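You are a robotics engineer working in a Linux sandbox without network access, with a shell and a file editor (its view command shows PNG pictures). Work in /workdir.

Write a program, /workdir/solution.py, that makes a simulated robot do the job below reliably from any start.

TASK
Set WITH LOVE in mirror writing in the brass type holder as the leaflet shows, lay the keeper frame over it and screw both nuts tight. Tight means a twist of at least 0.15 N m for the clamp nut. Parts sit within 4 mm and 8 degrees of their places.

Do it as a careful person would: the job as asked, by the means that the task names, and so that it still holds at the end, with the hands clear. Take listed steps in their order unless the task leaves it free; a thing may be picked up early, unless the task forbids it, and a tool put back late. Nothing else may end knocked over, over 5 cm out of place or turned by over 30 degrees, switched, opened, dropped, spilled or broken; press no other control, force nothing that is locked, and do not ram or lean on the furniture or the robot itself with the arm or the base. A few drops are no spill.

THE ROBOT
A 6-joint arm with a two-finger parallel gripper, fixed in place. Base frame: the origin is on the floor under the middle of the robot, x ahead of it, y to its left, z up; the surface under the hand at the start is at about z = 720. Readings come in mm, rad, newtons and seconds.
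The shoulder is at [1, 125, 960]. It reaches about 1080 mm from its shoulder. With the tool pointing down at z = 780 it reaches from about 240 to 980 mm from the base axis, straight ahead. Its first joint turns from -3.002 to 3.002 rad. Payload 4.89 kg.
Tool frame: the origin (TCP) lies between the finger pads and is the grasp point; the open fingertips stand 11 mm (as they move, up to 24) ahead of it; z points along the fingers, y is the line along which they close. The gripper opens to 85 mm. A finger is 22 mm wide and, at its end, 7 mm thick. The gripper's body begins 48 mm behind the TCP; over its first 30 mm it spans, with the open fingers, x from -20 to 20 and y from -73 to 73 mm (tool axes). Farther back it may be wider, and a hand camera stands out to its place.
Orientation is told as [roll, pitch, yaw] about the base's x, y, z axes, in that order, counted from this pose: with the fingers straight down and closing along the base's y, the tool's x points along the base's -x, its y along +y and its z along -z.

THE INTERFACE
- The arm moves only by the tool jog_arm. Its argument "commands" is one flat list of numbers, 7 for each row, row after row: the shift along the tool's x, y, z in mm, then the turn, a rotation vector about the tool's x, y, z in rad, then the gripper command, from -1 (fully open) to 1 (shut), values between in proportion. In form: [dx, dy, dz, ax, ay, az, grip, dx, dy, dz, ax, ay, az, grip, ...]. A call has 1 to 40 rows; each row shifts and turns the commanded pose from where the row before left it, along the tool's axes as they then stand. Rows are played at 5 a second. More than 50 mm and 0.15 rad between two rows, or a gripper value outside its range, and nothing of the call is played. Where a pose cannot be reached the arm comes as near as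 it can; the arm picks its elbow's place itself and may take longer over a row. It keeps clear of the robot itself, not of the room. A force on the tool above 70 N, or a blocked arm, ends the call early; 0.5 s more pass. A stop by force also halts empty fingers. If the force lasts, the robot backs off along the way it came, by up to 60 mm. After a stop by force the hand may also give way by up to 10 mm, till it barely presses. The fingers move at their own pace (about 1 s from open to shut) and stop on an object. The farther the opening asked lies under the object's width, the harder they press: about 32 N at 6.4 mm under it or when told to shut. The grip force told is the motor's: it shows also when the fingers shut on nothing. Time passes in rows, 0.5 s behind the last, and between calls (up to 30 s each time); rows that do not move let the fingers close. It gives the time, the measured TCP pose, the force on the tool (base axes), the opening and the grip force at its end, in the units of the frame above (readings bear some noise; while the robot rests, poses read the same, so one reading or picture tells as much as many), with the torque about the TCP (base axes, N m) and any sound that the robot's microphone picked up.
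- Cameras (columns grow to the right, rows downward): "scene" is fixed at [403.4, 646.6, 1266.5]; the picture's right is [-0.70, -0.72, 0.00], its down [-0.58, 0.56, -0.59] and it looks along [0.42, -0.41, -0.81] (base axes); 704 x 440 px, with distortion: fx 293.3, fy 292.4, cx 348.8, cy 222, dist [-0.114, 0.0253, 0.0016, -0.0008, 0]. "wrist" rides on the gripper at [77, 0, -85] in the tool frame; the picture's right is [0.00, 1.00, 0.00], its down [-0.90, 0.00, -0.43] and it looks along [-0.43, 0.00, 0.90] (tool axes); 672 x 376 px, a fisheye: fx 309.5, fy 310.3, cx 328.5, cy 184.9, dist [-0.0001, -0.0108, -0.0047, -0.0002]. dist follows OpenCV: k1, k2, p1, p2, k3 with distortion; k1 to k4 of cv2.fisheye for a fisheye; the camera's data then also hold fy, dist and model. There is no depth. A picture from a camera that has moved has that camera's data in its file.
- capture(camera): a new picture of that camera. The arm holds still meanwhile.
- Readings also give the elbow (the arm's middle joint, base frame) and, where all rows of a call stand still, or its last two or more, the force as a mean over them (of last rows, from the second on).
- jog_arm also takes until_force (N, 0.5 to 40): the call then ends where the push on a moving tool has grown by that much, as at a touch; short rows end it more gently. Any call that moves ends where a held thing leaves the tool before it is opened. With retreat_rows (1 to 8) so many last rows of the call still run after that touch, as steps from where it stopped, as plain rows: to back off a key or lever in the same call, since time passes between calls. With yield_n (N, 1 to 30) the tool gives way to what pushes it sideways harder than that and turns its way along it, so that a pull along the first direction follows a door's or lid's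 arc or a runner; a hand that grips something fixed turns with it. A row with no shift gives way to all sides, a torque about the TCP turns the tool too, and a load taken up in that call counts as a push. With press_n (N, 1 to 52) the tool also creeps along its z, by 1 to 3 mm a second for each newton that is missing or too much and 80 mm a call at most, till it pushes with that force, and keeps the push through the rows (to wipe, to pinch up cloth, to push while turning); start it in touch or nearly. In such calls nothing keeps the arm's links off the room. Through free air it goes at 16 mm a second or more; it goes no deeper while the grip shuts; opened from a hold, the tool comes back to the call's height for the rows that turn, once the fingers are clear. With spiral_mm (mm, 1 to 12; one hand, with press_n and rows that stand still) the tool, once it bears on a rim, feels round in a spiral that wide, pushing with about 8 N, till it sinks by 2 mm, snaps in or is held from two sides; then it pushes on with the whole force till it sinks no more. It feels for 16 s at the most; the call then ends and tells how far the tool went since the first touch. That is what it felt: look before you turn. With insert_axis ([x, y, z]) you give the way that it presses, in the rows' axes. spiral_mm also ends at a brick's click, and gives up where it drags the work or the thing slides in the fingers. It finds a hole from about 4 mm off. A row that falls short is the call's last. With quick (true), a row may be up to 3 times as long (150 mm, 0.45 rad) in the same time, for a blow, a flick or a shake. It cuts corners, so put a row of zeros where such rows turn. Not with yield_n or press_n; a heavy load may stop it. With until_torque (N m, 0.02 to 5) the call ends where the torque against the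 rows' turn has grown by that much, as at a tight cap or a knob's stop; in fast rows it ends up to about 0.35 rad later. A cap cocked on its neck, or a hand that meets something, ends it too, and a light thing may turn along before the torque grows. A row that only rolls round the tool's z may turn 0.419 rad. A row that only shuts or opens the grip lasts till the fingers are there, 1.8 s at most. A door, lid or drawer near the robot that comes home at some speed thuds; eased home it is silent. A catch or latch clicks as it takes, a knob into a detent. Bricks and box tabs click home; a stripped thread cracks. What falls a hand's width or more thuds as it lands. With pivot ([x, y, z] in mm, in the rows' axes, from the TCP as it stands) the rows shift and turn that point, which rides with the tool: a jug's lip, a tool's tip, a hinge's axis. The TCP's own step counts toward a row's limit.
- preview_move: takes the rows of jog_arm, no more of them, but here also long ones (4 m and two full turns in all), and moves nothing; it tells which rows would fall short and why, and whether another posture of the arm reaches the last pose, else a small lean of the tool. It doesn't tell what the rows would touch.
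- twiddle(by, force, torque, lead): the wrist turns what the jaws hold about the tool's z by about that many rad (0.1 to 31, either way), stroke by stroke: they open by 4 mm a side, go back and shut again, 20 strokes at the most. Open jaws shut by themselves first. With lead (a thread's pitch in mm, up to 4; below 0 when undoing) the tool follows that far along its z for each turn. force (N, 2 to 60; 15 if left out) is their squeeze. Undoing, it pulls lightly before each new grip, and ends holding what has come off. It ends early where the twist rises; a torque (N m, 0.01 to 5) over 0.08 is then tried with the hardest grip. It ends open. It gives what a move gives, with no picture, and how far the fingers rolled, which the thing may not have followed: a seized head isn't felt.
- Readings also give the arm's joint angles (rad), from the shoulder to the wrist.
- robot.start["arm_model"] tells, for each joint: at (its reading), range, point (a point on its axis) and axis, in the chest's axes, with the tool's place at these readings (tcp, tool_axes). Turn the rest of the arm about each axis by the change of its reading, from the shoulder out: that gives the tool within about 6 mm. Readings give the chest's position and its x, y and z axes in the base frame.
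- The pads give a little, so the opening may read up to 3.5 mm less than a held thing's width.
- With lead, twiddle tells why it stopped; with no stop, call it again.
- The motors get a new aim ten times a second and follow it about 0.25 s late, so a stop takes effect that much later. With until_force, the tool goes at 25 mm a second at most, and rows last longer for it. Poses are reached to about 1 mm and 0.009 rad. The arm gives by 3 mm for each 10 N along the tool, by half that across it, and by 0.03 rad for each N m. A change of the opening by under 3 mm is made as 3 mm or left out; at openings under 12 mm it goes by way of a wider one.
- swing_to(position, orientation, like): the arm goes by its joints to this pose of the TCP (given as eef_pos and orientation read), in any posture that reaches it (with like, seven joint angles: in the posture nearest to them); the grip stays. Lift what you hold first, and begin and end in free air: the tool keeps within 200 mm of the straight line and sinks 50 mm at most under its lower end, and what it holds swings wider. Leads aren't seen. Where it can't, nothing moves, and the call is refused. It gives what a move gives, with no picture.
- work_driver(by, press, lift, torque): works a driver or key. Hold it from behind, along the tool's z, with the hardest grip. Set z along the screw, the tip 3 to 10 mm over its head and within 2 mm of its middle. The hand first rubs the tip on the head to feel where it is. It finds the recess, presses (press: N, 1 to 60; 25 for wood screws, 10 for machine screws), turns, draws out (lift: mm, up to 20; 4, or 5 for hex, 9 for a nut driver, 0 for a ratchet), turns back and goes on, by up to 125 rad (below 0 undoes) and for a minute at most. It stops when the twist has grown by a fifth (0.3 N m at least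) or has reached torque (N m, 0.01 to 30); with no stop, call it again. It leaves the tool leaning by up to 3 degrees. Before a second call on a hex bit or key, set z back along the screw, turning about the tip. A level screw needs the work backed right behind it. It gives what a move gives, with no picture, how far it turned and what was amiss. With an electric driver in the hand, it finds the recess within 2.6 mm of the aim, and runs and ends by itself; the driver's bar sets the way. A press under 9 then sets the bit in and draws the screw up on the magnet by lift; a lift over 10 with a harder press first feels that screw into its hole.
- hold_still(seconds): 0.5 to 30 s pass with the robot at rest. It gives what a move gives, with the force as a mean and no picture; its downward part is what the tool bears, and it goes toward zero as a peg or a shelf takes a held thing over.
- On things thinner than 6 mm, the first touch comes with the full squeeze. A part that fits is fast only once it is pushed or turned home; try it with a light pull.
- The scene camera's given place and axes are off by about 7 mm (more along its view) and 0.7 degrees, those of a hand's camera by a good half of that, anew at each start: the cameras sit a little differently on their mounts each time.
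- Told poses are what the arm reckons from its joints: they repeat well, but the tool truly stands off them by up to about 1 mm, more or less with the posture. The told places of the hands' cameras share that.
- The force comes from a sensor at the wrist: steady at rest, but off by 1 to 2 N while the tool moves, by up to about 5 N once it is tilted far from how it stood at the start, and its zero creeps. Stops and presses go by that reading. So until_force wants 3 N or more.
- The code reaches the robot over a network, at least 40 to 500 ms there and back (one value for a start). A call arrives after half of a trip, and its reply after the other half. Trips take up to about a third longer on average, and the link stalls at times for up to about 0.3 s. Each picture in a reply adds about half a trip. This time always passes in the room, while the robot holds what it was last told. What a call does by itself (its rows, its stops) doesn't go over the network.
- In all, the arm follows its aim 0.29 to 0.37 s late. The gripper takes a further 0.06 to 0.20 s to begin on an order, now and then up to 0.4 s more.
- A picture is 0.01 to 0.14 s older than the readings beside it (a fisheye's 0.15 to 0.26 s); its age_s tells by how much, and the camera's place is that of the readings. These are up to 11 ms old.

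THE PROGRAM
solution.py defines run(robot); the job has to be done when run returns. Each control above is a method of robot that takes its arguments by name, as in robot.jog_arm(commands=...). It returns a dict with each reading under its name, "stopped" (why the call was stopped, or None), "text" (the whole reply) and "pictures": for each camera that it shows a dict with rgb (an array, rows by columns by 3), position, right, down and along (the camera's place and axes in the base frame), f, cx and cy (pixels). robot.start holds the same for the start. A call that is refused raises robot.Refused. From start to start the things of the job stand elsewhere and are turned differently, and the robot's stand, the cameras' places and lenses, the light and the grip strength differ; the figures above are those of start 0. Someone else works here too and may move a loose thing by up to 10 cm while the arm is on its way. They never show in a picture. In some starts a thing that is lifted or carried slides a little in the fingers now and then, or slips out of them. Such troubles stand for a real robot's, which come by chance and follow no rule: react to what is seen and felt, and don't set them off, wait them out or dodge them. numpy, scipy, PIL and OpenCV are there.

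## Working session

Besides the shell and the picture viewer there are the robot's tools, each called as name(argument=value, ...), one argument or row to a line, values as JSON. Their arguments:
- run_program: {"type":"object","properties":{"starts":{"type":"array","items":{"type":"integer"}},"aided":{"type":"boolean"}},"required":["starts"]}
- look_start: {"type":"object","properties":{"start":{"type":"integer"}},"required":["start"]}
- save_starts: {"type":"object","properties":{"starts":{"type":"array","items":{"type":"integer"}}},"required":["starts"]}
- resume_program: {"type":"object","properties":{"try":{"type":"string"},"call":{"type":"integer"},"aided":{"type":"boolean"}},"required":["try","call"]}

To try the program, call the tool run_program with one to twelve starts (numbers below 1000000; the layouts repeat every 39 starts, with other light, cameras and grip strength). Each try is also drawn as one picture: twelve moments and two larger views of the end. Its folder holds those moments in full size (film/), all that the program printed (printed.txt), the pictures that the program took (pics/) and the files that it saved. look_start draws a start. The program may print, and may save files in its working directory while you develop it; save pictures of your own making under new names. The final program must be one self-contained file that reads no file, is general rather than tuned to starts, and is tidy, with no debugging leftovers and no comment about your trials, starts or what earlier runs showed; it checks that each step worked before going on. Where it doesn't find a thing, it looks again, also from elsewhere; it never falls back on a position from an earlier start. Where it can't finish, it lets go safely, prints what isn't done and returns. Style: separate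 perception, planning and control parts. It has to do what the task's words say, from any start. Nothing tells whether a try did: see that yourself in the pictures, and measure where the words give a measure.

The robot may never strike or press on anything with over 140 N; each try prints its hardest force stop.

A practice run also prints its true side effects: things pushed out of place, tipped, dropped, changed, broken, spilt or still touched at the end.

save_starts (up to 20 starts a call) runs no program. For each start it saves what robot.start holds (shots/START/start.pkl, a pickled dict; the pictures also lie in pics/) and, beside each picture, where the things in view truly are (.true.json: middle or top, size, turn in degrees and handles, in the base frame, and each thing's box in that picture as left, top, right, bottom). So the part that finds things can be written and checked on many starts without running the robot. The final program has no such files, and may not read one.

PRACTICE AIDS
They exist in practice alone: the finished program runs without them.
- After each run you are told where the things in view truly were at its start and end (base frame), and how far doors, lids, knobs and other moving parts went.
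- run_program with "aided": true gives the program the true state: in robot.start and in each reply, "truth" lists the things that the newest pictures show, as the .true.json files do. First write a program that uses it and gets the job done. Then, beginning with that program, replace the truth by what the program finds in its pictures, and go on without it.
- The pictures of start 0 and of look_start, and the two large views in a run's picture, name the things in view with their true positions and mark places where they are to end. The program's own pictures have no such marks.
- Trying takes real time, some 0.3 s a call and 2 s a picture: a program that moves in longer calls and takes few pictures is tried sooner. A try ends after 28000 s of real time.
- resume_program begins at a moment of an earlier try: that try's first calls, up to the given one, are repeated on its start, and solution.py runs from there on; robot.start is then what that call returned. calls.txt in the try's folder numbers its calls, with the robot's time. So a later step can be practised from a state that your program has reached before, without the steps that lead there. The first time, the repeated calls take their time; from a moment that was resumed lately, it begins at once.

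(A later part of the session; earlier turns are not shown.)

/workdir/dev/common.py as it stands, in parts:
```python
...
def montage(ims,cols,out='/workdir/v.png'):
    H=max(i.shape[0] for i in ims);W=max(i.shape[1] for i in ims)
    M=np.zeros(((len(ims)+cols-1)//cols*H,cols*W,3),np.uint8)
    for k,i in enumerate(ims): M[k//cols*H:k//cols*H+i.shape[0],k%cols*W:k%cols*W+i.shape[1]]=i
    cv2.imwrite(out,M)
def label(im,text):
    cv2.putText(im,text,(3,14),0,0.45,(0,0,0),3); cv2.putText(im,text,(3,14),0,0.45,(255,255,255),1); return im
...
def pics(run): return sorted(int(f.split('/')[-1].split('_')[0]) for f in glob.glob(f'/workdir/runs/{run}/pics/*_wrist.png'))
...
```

run_program(
  starts=[76,77,39,40,51,58,61,73,74,141],
)

```text
start 76: the program ran to its end; ended at 1689 s after 974 calls; force stops 0; side effects: none; picture: runs/039_start76/film.png
truly, at the start (base frame, mm): letter w slug middle [724.0, 224.0, 731.0], turned 64.0 degrees; letter i slug middle [620.0, 387.0, 741.0], turned -28.0 degrees; letter t slug middle [427.0, 656.0, 741.0], turned -175.0 degrees; letter h slug middle [537.0, 421.0, 731.0], turned -169.0 degrees; spacer slug middle [756.0, 392.0, 738.0], turned 164.0 degrees; letter l slug middle [422.0, 535.0, 726.0], turned 176.0 degrees; letter o slug middle [434.0, 744.0, 731.0], turned 179.0 degrees; letter v slug middle [552.0, 554.0, 741.0], turned -4.0 degrees; letter e slug middle [805.0, 275.0, 741.0], turned -60.0 degrees; keeper frame middle [746.0, 605.0, 742.0], turned -45.0 degrees; clamp nut middle [583.0, 711.0, 749.0], turned -45.0 degrees; clamp nut middle [852.0, 442.0, 749.0], turned -45.0 degrees
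truly, at the end (base frame, mm): letter w slug middle [706.0, 488.0, 749.0], turned -45.0 degrees; letter i slug middle [695.0, 499.0, 749.0], turned 135.0 degrees; letter t slug middle [687.0, 508.0, 749.0], turned -45.0 degrees; letter h slug middle [676.0, 519.0, 749.0], turned 135.0 degrees; spacer slug middle [668.0, 527.0, 746.0], turned 135.0 degrees; letter l slug middle [661.0, 534.0, 749.0], turned -45.0 degrees; letter o slug middle [651.0, 545.0, 749.0], turned 135.0 degrees; letter v slug middle [639.0, 557.0, 749.0], turned -45.0 degrees; letter e slug middle [628.0, 567.0, 749.0], turned -45.0 degrees; keeper frame middle [669.0, 526.0, 746.0], turned -45.0 degrees; clamp nut middle [608.0, 587.0, 756.0], turned 91.0 degrees; clamp nut middle [729.0, 465.0, 756.0], turned 90.0 degrees; letter n slug middle [555.0, 626.0, 741.0], turned -45.0 degrees; letter k slug middle [474.0, 615.0, 741.0], turned -45.0 degrees; type holder middle [668.0, 526.0, 745.0], turned -45.0 degrees; type kit board middle [675.0, 534.0, 733.0], turned -45.0 degrees
A nut is down on the keeper frame and holds 0.30 N m.
Could not yet screw the second nut tight: a move was cut short (stopped in row 4: the held thing left the tool; the commanded pose is now the measured one).
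A nut is down on the keeper frame and holds 0.28 N m.
Done.

start 77: the program ran to its end; ended at 1447 s after 808 calls; force stops 0; side effects: none; picture: runs/039_start77/film.png
truly, at the start (base frame, mm): letter w slug middle [761.0, 126.0, 741.0], turned 138.0 degrees; letter i slug middle [741.0, 163.0, 741.0], turned -88.0 degrees; letter t slug middle [373.0, 575.0, 741.0], turned 162.0 degrees; letter h slug middle [503.0, 430.0, 741.0], turned 93.0 degrees; spacer slug middle [778.0, 182.0, 738.0], turned -55.0 degrees; letter l slug middle [450.0, 558.0, 741.0], turned -54.0 degrees; letter o slug middle [364.0, 510.0, 741.0], turned -169.0 degrees; letter v slug middle [597.0, 267.0, 741.0], turned -37.0 degrees; letter e slug middle [564.0, 366.0, 741.0], turned -58.0 degrees; keeper frame middle [711.0, 499.0, 742.0], turned -45.0 degrees; clamp nut middle [548.0, 605.0, 749.0], turned -45.0 degrees; clamp nut middle [817.0, 336.0, 749.0], turned -45.0 degrees; letter k slug middle [438.0, 509.0, 741.0], turned -45.0 degrees; letter n slug middle [520.0, 520.0, 741.0], turned -45.0 degrees
truly, at the end (base frame, mm): letter w slug middle [671.0, 382.0, 749.0], turned -45.0 degrees; letter i slug middle [660.0, 394.0, 749.0], turned 135.0 degrees; letter t slug middle [652.0, 402.0, 749.0], turned -45.0 degrees; letter h slug middle [641.0, 413.0, 749.0], turned -45.0 degrees; spacer slug middle [633.0, 421.0, 746.0], turned 135.0 degrees; letter l slug middle [626.0, 428.0, 749.0], turned -45.0 degrees; letter o slug middle [615.0, 439.0, 749.0], turned 135.0 degrees; letter v slug middle [603.0, 450.0, 749.0], turned -45.0 degrees; letter e slug middle [593.0, 461.0, 749.0], turned -45.0 degrees; keeper frame middle [634.0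, 420.0, 746.0], turned -45.0 degrees; clamp nut middle [572.0, 481.0, 756.0], turned 87.0 degrees; clamp nut middle [694.0, 360.0, 756.0], turned 85.0 degrees; letter n slug middle [520.0, 520.0, 741.0], turned -45.0 degrees; type holder middle [633.0, 420.0, 745.0], turned -45.0 degrees; type kit board middle [640.0, 428.0, 733.0], turned -45.0 degrees; letter k slug middle [438.0, 509.0, 741.0], turned -45.0 degrees
A nut is down on the keeper frame and holds 0.33 N m.
A nut is down on the keeper frame and holds 0.31 N m.
Done.

start 39: the program ran to its end; ended at 1455 s after 811 calls; force stops 0; side effects: none; picture: runs/039_start39/film.png
truly, at the start (base frame, mm): letter w slug middle [460.0, 489.0, 741.0], turned 92.0 degrees; letter i slug middle [612.0, 326.0, 741.0], turned 168.0 degrees; letter t slug middle [494.0, 383.0, 731.0], turned -32.0 degrees; letter h slug middle [327.0, 554.0, 728.0], turned -128.0 degrees; letter l slug middle [573.0, 478.0, 741.0], turned -174.0 degrees; letter o slug middle [385.0, 540.0, 741.0], turned 53.0 degrees; letter v slug middle [533.0, 348.0, 731.0], turned 166.0 degrees; letter e slug middle [435.0, 521.0, 741.0], turned -46.0 degrees; keeper frame middle [675.0, 605.0, 742.0], turned -45.0 degrees; clamp nut middle [513.0, 711.0, 749.0], turned -45.0 degrees
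truly, at the end (base frame, mm): letter w slug middle [636.0, 488.0, 749.0], turned -45.0 degrees; letter i slug middle [625.0, 499.0, 749.0], turned 135.0 degrees; letter t slug middle [616.0, 507.0, 749.0], turned -45.0 degrees; letter h slug middle [606.0, 519.0, 749.0], turned -45.0 degrees; spacer slug middle [597.0, 527.0, 746.0], turned 135.0 degrees; letter l slug middle [590.0, 534.0, 749.0], turned -45.0 degrees; letter o slug middle [580.0, 544.0, 749.0], turned 135.0 degrees; letter v slug middle [568.0, 557.0, 749.0], turned -45.0 degrees; letter e slug middle [557.0, 567.0, 749.0], turned -45.0 degrees; keeper frame middle [598.0, 527.0, 746.0], turned -45.0 degrees; clamp nut middle [537.0, 587.0, 756.0], turned 84.0 degrees; clamp nut middle [658.0, 465.0, 756.0], turned 82.0 degrees; letter n slug middle [484.0, 626.0, 741.0], turned -45.0 degrees; type holder middle [598.0, 526.0, 745.0], turned -45.0 degrees; type kit board middle [605.0, 534.0, 733.0], turned -45.0 degrees; letter k slug middle [403.0, 615.0, 741.0], turned -45.0 degrees
A nut is down on the keeper frame and holds 0.34 N m.
A nut is down on the keeper frame and holds 0.31 N m.
Done.

start 40: the program ran to its end; ended at 1479 s after 778 calls; force stops 0; side effects: none; picture: runs/039_start40/film.png
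truly, at the start (base frame, mm): letter w slug middle [486.0, 336.0, 741.0], turned -54.0 degrees; letter i slug middle [691.0, 249.0, 741.0], turned 177.0 degrees; letter t slug middle [476.0, 382.0, 741.0], turned 102.0 degrees; letter h slug middle [583.0, 302.0, 741.0], turned 79.0 degrees; spacer slug middle [655.0, 130.0, 738.0], turned -91.0 degrees; letter l slug middle [325.0, 456.0, 741.0], turned -162.0 degrees; letter o slug middle [389.0, 564.0, 741.0], turned -98.0 degrees; letter v slug middle [634.0, 167.0, 741.0], turned 149.0 degrees; letter e slug middle [458.0, 292.0, 731.0], turned 129.0 degrees; keeper frame middle [640.0, 499.0, 742.0], turned -45.0 degrees; clamp nut middle [477.0, 605.0, 749.0], turned -45.0 degrees; clamp nut middle [746.0, 336.0, 749.0], turned -45.0 degrees; letter k slug middle [367.0, 509.0, 741.0], turned -45.0 degrees; letter n slug middle [449.0, 520.0, 741.0], turned -45.0 degrees; type holder middle [562.0, 421.0, 745.0], turned -45.0 degrees; type kit board middle [569.0, 428.0, 733.0], turned -45.0 degrees
truly, at the end (base frame, mm): letter w slug middle [601.0, 383.0, 749.0], turned -45.0 degrees; letter i slug middle [590.0, 394.0, 749.0], turned -45.0 degrees; letter t slug middle [582.0, 402.0, 749.0], turned -45.0 degrees; letter h slug middle [571.0, 413.0, 749.0], turned -45.0 degrees; spacer slug middle [562.0, 422.0, 746.0], turned 135.0 degrees; letter l slug middle [556.0, 429.0, 749.0], turned -45.0 degrees; letter o slug middle [545.0, 439.0, 749.0], turned -45.0 degrees; letter v slug middle [533.0, 451.0, 749.0], turned -45.0 degrees; letter e slug middle [523.0, 462.0, 749.0], turned -45.0 degrees; keeper frame middle [563.0, 421.0, 746.0], turned -45.0 degrees; clamp nut middle [502.0, 482.0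, 756.0], turned 79.0 degrees; clamp nut middle [624.0, 360.0, 756.0], turned 75.0 degrees; letter n slug middle [449.0, 520.0, 741.0], turned -45.0 degrees; type holder middle [563.0, 421.0, 745.0], turned -45.0 degrees; type kit board middle [569.0, 428.0, 733.0], turned -45.0 degrees; letter k slug middle [368.0, 509.0, 741.0], turned -45.0 degrees
A nut is down on the keeper frame and holds 0.29 N m.
A nut is down on the keeper frame and holds 0.33 N m.
Done.

start 51: the program ran to its end; ended at 1655 s after 848 calls; force stops 0; side effects: none; picture: runs/039_start51/film.png
truly, at the start (base frame, mm): letter w slug middle [663.0, 317.0, 741.0], turned 56.0 degrees; letter i slug middle [496.0, 317.0, 724.0], turned 46.0 degrees; letter t slug middle [613.0, 250.0, 741.0], turned -62.0 degrees; letter h slug middle [525.0, 426.0, 741.0], turned -48.0 degrees; spacer slug middle [692.0, 255.0, 738.0], turned -111.0 degrees; letter l slug middle [432.0, 443.0, 741.0], turned 90.0 degrees; letter o slug middle [343.0, 524.0, 741.0], turned -97.0 degrees; letter v slug middle [547.0, 301.0, 741.0], turned -139.0 degrees; letter e slug middle [721.0, 172.0, 741.0], turned 62.0 degrees; keeper frame middle [711.0, 499.0, 742.0], turned -45.0 degrees; clamp nut middle [548.0, 605.0, 749.0], turned -45.0 degrees; clamp nut middle [817.0, 336.0, 749.0], turned -45.0 degrees; letter k slug middle [438.0, 509.0, 741.0], turned -45.0 degrees; letter n slug middle [520.0, 520.0, 741.0], turned -45.0 degrees; type holder middle [633.0, 421.0, 745.0], turned -45.0 degrees; type kit board middle [640.0, 428.0, 733.0], turned -45.0 degrees
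truly, at the end (base frame, mm): letter w slug middle [671.0, 382.0, 749.0], turned -45.0 degrees; letter i slug middle [660.0, 393.0, 749.0], turned -45.0 degrees; letter t slug middle [652.0, 402.0, 749.0], turned -45.0 degrees; letter h slug middle [641.0, 412.0, 749.0], turned 135.0 degrees; spacer slug middle [632.0, 421.0, 746.0], turned 135.0 degrees; letter l slug middle [626.0, 428.0, 749.0], turned -45.0 degrees; letter o slug middle [615.0, 438.0, 749.0], turned -45.0 degrees; letter v slug middle [603.0, 450.0, 749.0], turned -45.0 degrees; letter e slug middle [593.0, 461.0, 749.0], turned -45.0 degrees; keeper frame middle [632.0, 420.0, 746.0], turned -45.0 degrees; clamp nut middle [572.0, 481.0, 756.0], turned 87.0 degrees; clamp nut middle [694.0, 359.0, 756.0], turned 88.0 degrees; letter n slug middle [520.0, 520.0, 741.0], turned -45.0 degrees; type holder middle [633.0, 420.0, 745.0], turned -45.0 degrees; type kit board middle [640.0, 428.0, 733.0], turned -45.0 degrees; letter k slug middle [438.0, 509.0, 741.0], turned -45.0 degrees
A nut is down on the keeper frame and holds 0.30 N m.
A nut is down on the keeper frame and holds 0.30 N m.
Done.

start 58: the program ran to its end; ended at 1746 s after 859 calls; force stops 0; side effects: none; picture: runs/039_start58/film.png
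truly, at the start (base frame, mm): letter w slug middle [707.0, 195.0, 737.0], turned 0.0 degrees; letter i slug middle [548.0, 336.0, 741.0], turned -163.0 degrees; letter t slug middle [340.0, 404.0, 731.0], turned 160.0 degrees; letter h slug middle [418.0, 424.0, 741.0], turned 119.0 degrees; spacer slug middle [457.0, 339.0, 738.0], turned 100.0 degrees; letter l slug middle [463.0, 439.0, 741.0], turned -168.0 degrees; letter o slug middle [268.0, 521.0, 741.0], turned -154.0 degrees; letter v slug middle [586.0, 255.0, 741.0], turned -10.0 degrees; letter e slug middle [414.0, 326.0, 731.0], turned 176.0 degrees; keeper frame middle [605.0, 534.0, 742.0], turned -45.0 degrees; clamp nut middle [442.0, 640.0, 749.0], turned -45.0 degrees; clamp nut middle [711.0, 371.0, 749.0], turned -45.0 degrees
truly, at the end (base frame, mm): letter w slug middle [565.0, 417.0, 749.0], turned -45.0 degrees; letter i slug middle [554.0, 429.0, 749.0], turned -45.0 degrees; letter t slug middle [546.0, 437.0, 749.0], turned -45.0 degrees; letter h slug middle [535.0, 448.0, 749.0], turned -45.0 degrees; spacer slug middle [526.0, 456.0, 746.0], turned -45.0 degrees; letter l slug middle [519.0, 463.0, 749.0], turned -45.0 degrees; letter o slug middle [509.0, 474.0, 749.0], turned 135.0 degrees; letter v slug middle [497.0, 486.0, 749.0], turned -45.0 degrees; letter e slug middle [487.0, 496.0, 749.0], turned -45.0 degrees; keeper frame middle [527.0, 455.0, 746.0], turned -45.0 degrees; clamp nut middle [466.0, 517.0, 756.0], turned 89.0 degrees; clamp nut middle [588.0, 395.0, 756.0], turned 89.0 degrees; letter n slug middle [414.0, 555.0, 741.0], turned -45.0 degrees; type holder middle [527.0, 456.0, 745.0], turned -45.0 degrees; type kit board middle [534.0, 463.0,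 733.0], turned -45.0 degrees; letter k slug middle [332.0, 545.0, 741.0], turned -45.0 degrees
A nut is down on the keeper frame and holds 0.30 N m.
A nut is down on the keeper frame and holds 0.31 N m.
Done.

start 61: the program ran to its end; ended at 1358 s after 804 calls; force stops 0; side effects: none; picture: runs/039_start61/film.png
truly, at the start (base frame, mm): letter w slug middle [748.0, 188.0, 741.0], turned -15.0 degrees; letter i slug middle [630.0, 291.0, 741.0], turned -137.0 degrees; letter t slug middle [489.0, 317.0, 741.0], turned -123.0 degrees; letter h slug middle [520.0, 340.0, 741.0], turned -114.0 degrees; spacer slug middle [584.0, 323.0, 738.0], turned 46.0 degrees; letter l slug middle [419.0, 483.0, 741.0], turned -62.0 degrees; letter o slug middle [359.0, 440.0, 741.0], turned -29.0 degrees; letter v slug middle [438.0, 412.0, 741.0], turned 148.0 degrees; letter e slug middle [621.0, 208.0, 741.0], turned 85.0 degrees; keeper frame middle [640.0, 499.0, 742.0], turned -45.0 degrees; clamp nut middle [477.0, 605.0, 749.0], turned -45.0 degrees; clamp nut middle [746.0, 336.0, 749.0], turned -45.0 degrees; type holder middle [562.0, 421.0, 745.0], turned -45.0 degrees; type kit board middle [569.0, 428.0, 733.0], turned -45.0 degrees
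truly, at the end (base frame, mm): letter w slug middle [601.0, 383.0, 749.0], turned -45.0 degrees; letter i slug middle [590.0, 394.0, 749.0], turned 135.0 degrees; letter t slug middle [581.0, 402.0, 749.0], turned -45.0 degrees; letter h slug middle [570.0, 413.0, 749.0], turned 135.0 degrees; spacer slug middle [562.0, 422.0, 746.0], turned -45.0 degrees; letter l slug middle [555.0, 428.0, 749.0], turned -45.0 degrees; letter o slug middle [545.0, 439.0, 749.0], turned 135.0 degrees; letter v slug middle [533.0, 451.0, 749.0], turned -45.0 degrees; letter e slug middle [522.0, 461.0, 749.0], turned -45.0 degrees; keeper frame middle [563.0, 421.0, 746.0], turned -45.0 degrees; clamp nut middle [502.0, 481.0, 756.0], turned 88.0 degrees; clamp nut middle [623.0, 360.0, 756.0], turned 85.0 degrees; letter n slug middle [449.0, 520.0, 741.0], turned -45.0 degrees; type holder middle [562.0, 421.0, 745.0], turned -45.0 degrees; type kit board middle [569.0, 428.0, 733.0], turned -45.0 degrees; letter k slug middle [368.0, 509.0, 741.0], turned -45.0 degrees
A nut is down on the keeper frame and holds 0.32 N m.
A nut is down on the keeper frame and holds 0.33 N m.
Done.

start 73: the program ran to its end; ended at 1479 s after 850 calls; force stops 0; side effects: none; picture: runs/039_start73/film.png
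truly, at the start (base frame, mm): letter w slug middle [823.0, 147.0, 731.0], turned 144.0 degrees; letter i slug middle [677.0, 223.0, 731.0], turned -150.0 degrees; letter t slug middle [433.0, 641.0, 741.0], turned 172.0 degrees; letter h slug middle [571.0, 466.0, 741.0], turned 125.0 degrees; spacer slug middle [619.0, 320.0, 738.0], turned 140.0 degrees; letter l slug middle [598.0, 426.0, 741.0], turned -21.0 degrees; letter o slug middle [439.0, 450.0, 729.0], turned -153.0 degrees; letter v slug middle [624.0, 257.0, 731.0], turned 71.0 degrees; letter e slug middle [549.0, 400.0, 741.0], turned -10.0 degrees; keeper frame middle [746.0, 534.0, 742.0], turned -45.0 degrees; clamp nut middle [583.0, 640.0, 749.0], turned -45.0 degrees; clamp nut middle [852.0, 371.0, 749.0], turned -45.0 degrees; letter k slug middle [474.0, 544.0, 741.0], turned -45.0 degrees
truly, at the end (base frame, mm): letter w slug middle [707.0, 417.0, 749.0], turned -45.0 degrees; letter i slug middle [695.0, 428.0, 749.0], turned 135.0 degrees; letter t slug middle [687.0, 437.0, 749.0], turned -45.0 degrees; letter h slug middle [676.0, 448.0, 749.0], turned -45.0 degrees; spacer slug middle [667.0, 456.0, 746.0], turned 135.0 degrees; letter l slug middle [661.0, 463.0, 749.0], turned -45.0 degrees; letter o slug middle [650.0, 473.0, 749.0], turned -45.0 degrees; letter v slug middle [638.0, 485.0, 749.0], turned -45.0 degrees; letter e slug middle [628.0, 496.0, 749.0], turned -45.0 degrees; keeper frame middle [668.0, 455.0, 746.0], turned -45.0 degrees; clamp nut middle [608.0, 516.0, 756.0], turned 83.0 degrees; clamp nut middle [729.0, 394.0, 756.0], turned 85.0 degrees; letter n slug middle [555.0, 555.0, 741.0], turned -45.0 degrees; type holder middle [668.0, 455.0, 745.0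], turned -45.0 degrees; type kit board middle [675.0, 463.0, 733.0], turned -45.0 degrees; letter k slug middle [474.0, 544.0, 741.0], turned -45.0 degrees
A nut is down on the keeper frame and holds 0.32 N m.
A nut is down on the keeper frame and holds 0.31 N m.
Done.

start 74: the program ran to its end; ended at 1603 s after 850 calls; force stops 0; side effects: none; picture: runs/039_start74/film.png
truly, at the start (base frame, mm): letter w slug middle [571.0, 388.0, 741.0], turned -82.0 degrees; letter i slug middle [450.0, 473.0, 741.0], turned -113.0 degrees; letter t slug middle [284.0, 598.0, 727.0], turned -139.0 degrees; letter h slug middle [396.0, 494.0, 736.0], turned -73.0 degrees; spacer slug middle [573.0, 452.0, 738.0], turned -43.0 degrees; letter l slug middle [520.0, 462.0, 741.0], turned -122.0 degrees; letter o slug middle [409.0, 693.0, 741.0], turned -127.0 degrees; letter v slug middle [463.0, 556.0, 741.0], turned 37.0 degrees; letter e slug middle [712.0, 315.0, 741.0], turned -174.0 degrees; keeper frame middle [640.0, 640.0, 742.0], turned -45.0 degrees; clamp nut middle [477.0, 746.0, 749.0], turned -45.0 degrees; clamp nut middle [746.0, 477.0, 749.0], turned -45.0 degrees
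truly, at the end (base frame, mm): letter w slug middle [601.0, 524.0, 749.0], turned -45.0 degrees; letter i slug middle [589.0, 535.0, 749.0], turned 135.0 degrees; letter t slug middle [581.0, 543.0, 749.0], turned -45.0 degrees; letter h slug middle [570.0, 554.0, 749.0], turned -45.0 degrees; spacer slug middle [562.0, 563.0, 746.0], turned -45.0 degrees; letter l slug middle [555.0, 570.0, 749.0], turned -45.0 degrees; letter o slug middle [544.0, 580.0, 749.0], turned -45.0 degrees; letter v slug middle [532.0, 592.0, 749.0], turned -45.0 degrees; letter e slug middle [522.0, 603.0, 749.0], turned -45.0 degrees; keeper frame middle [563.0, 562.0, 746.0], turned -45.0 degrees; clamp nut middle [501.0, 623.0, 756.0], turned 84.0 degrees; clamp nut middle [623.0, 501.0, 756.0], turned 86.0 degrees; letter n slug middle [449.0, 661.0, 741.0], turned -45.0 degrees; type holder middle [562.0, 562.0, 745.0], turned -45.0 degrees; type kit board middle [569.0, 569.0, 733.0], turned -45.0 degrees; letter k slug middle [368.0, 651.0, 741.0], turned -45.0 degrees
A nut is down on the keeper frame and holds 0.34 N m.
A nut is down on the keeper frame and holds 0.31 N m.
Done.

start 141: the program ran to its end; ended at 1622 s after 829 calls; force stops 0; side effects: none; picture: runs/039_start141/film.png
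truly, at the start (base frame, mm): letter w slug middle [505.0, 490.0, 741.0], turned -138.0 degrees; letter i slug middle [769.0, 186.0, 724.0], turned -41.0 degrees; letter t slug middle [480.0, 404.0, 731.0], turned 32.0 degrees; letter h slug middle [607.0, 362.0, 741.0], turned -130.0 degrees; spacer slug middle [649.0, 378.0, 738.0], turned -25.0 degrees; letter l slug middle [590.0, 466.0, 741.0], turned -147.0 degrees; letter o slug middle [372.0, 633.0, 741.0], turned 126.0 degrees; letter v slug middle [796.0, 216.0, 731.0], turned -52.0 degrees; letter e slug middle [723.0, 364.0, 741.0], turned 73.0 degrees; keeper frame middle [710.0, 570.0, 742.0], turned -45.0 degrees; clamp nut middle [548.0, 676.0, 749.0], turned -45.0 degrees; clamp nut middle [817.0, 407.0, 749.0], turned -45.0 degrees
truly, at the end (base frame, mm): letter w slug middle [672.0, 455.0, 749.0], turned -45.0 degrees; letter i slug middle [660.0, 466.0, 749.0], turned -45.0 degrees; letter t slug middle [652.0, 474.0, 749.0], turned -45.0 degrees; letter h slug middle [641.0, 485.0, 749.0], turned 135.0 degrees; spacer slug middle [633.0, 493.0, 746.0], turned -45.0 degrees; letter l slug middle [626.0, 500.0, 749.0], turned -45.0 degrees; letter o slug middle [615.0, 511.0, 749.0], turned -45.0 degrees; letter v slug middle [603.0, 523.0, 749.0], turned -45.0 degrees; letter e slug middle [593.0, 533.0, 749.0], turned -45.0 degrees; keeper frame middle [634.0, 493.0, 746.0], turned -45.0 degrees; clamp nut middle [572.0, 553.0, 756.0], turned 90.0 degrees; clamp nut middle [694.0, 432.0, 756.0], turned 71.0 degrees; letter n slug middle [520.0, 591.0, 741.0], turned -45.0 degrees; type holder middle [633.0, 492.0, 745.0], turned -45.0 degrees; type kit board middle [640.0, 499.0,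 733.0], turned -45.0 degrees; letter k slug middle [438.0, 580.0, 741.0], turned -45.0 degrees
A nut is down on the keeper frame and holds 0.32 N m.
A nut is down on the keeper frame and holds 0.29 N m.
Done.
```

View /workdir/runs/039_start141/film.png

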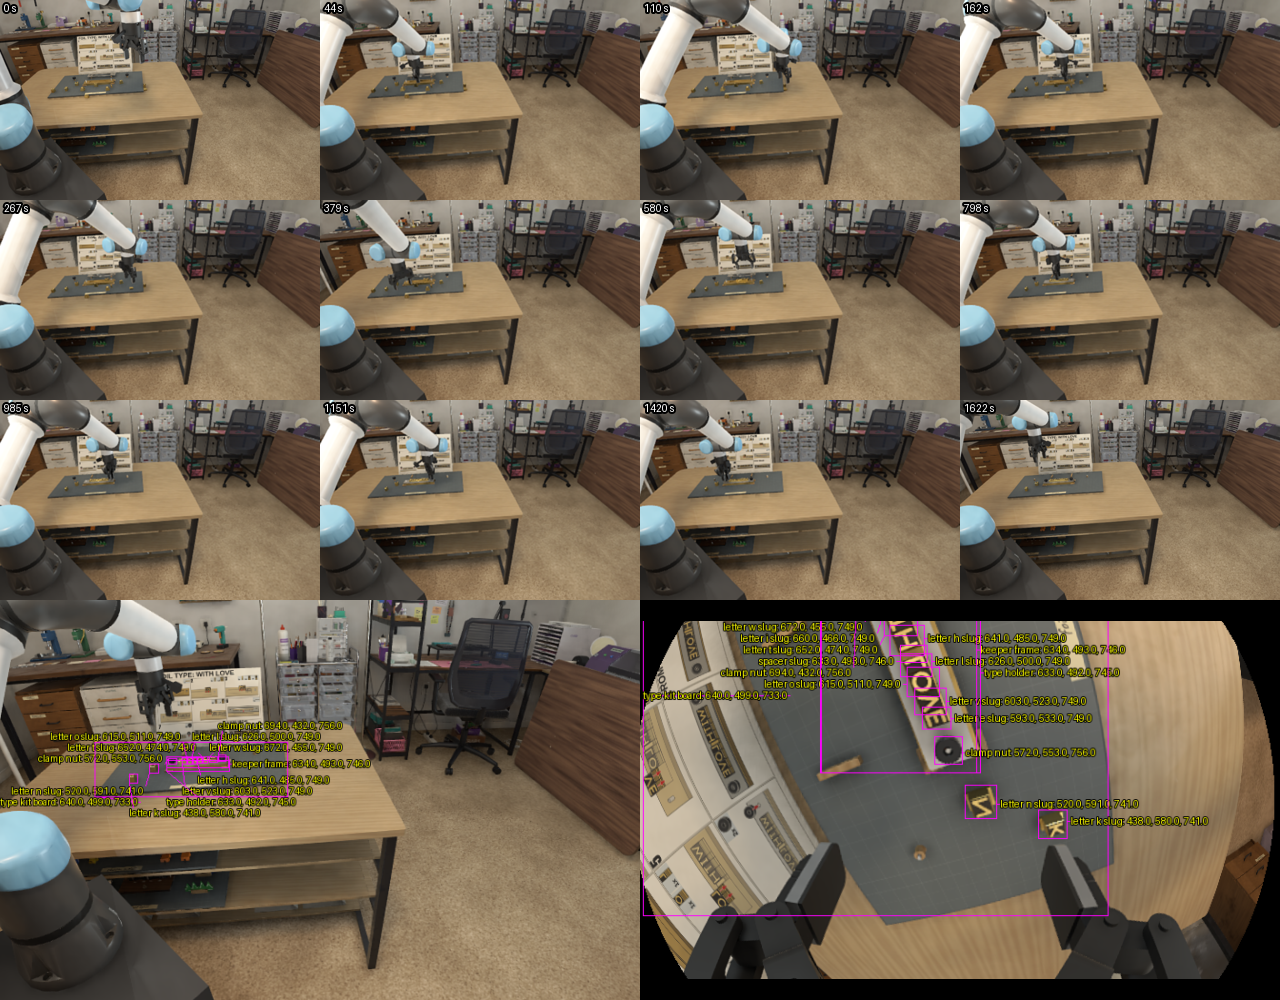

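```bash
cd /workdir && cat > dev/ends.py <<'EOF'
"""montage of the last wrist pictures of runs"""
from common import *
ims=[]
for d in sorted(glob.glob(f'/workdir/runs/{sys.argv[1]}*')):
    run=d.split('/')[-1]; P=pics(run)
    im=cv2.imread(f'{d}/pics/{P[-1]:03d}_wrist.png')[20:300,110:560]
    ims.append(label(im.copy(),run))
montage(ims,3)
EOF
cd dev && python3 ends.py 039
```

```text
(no output)
```

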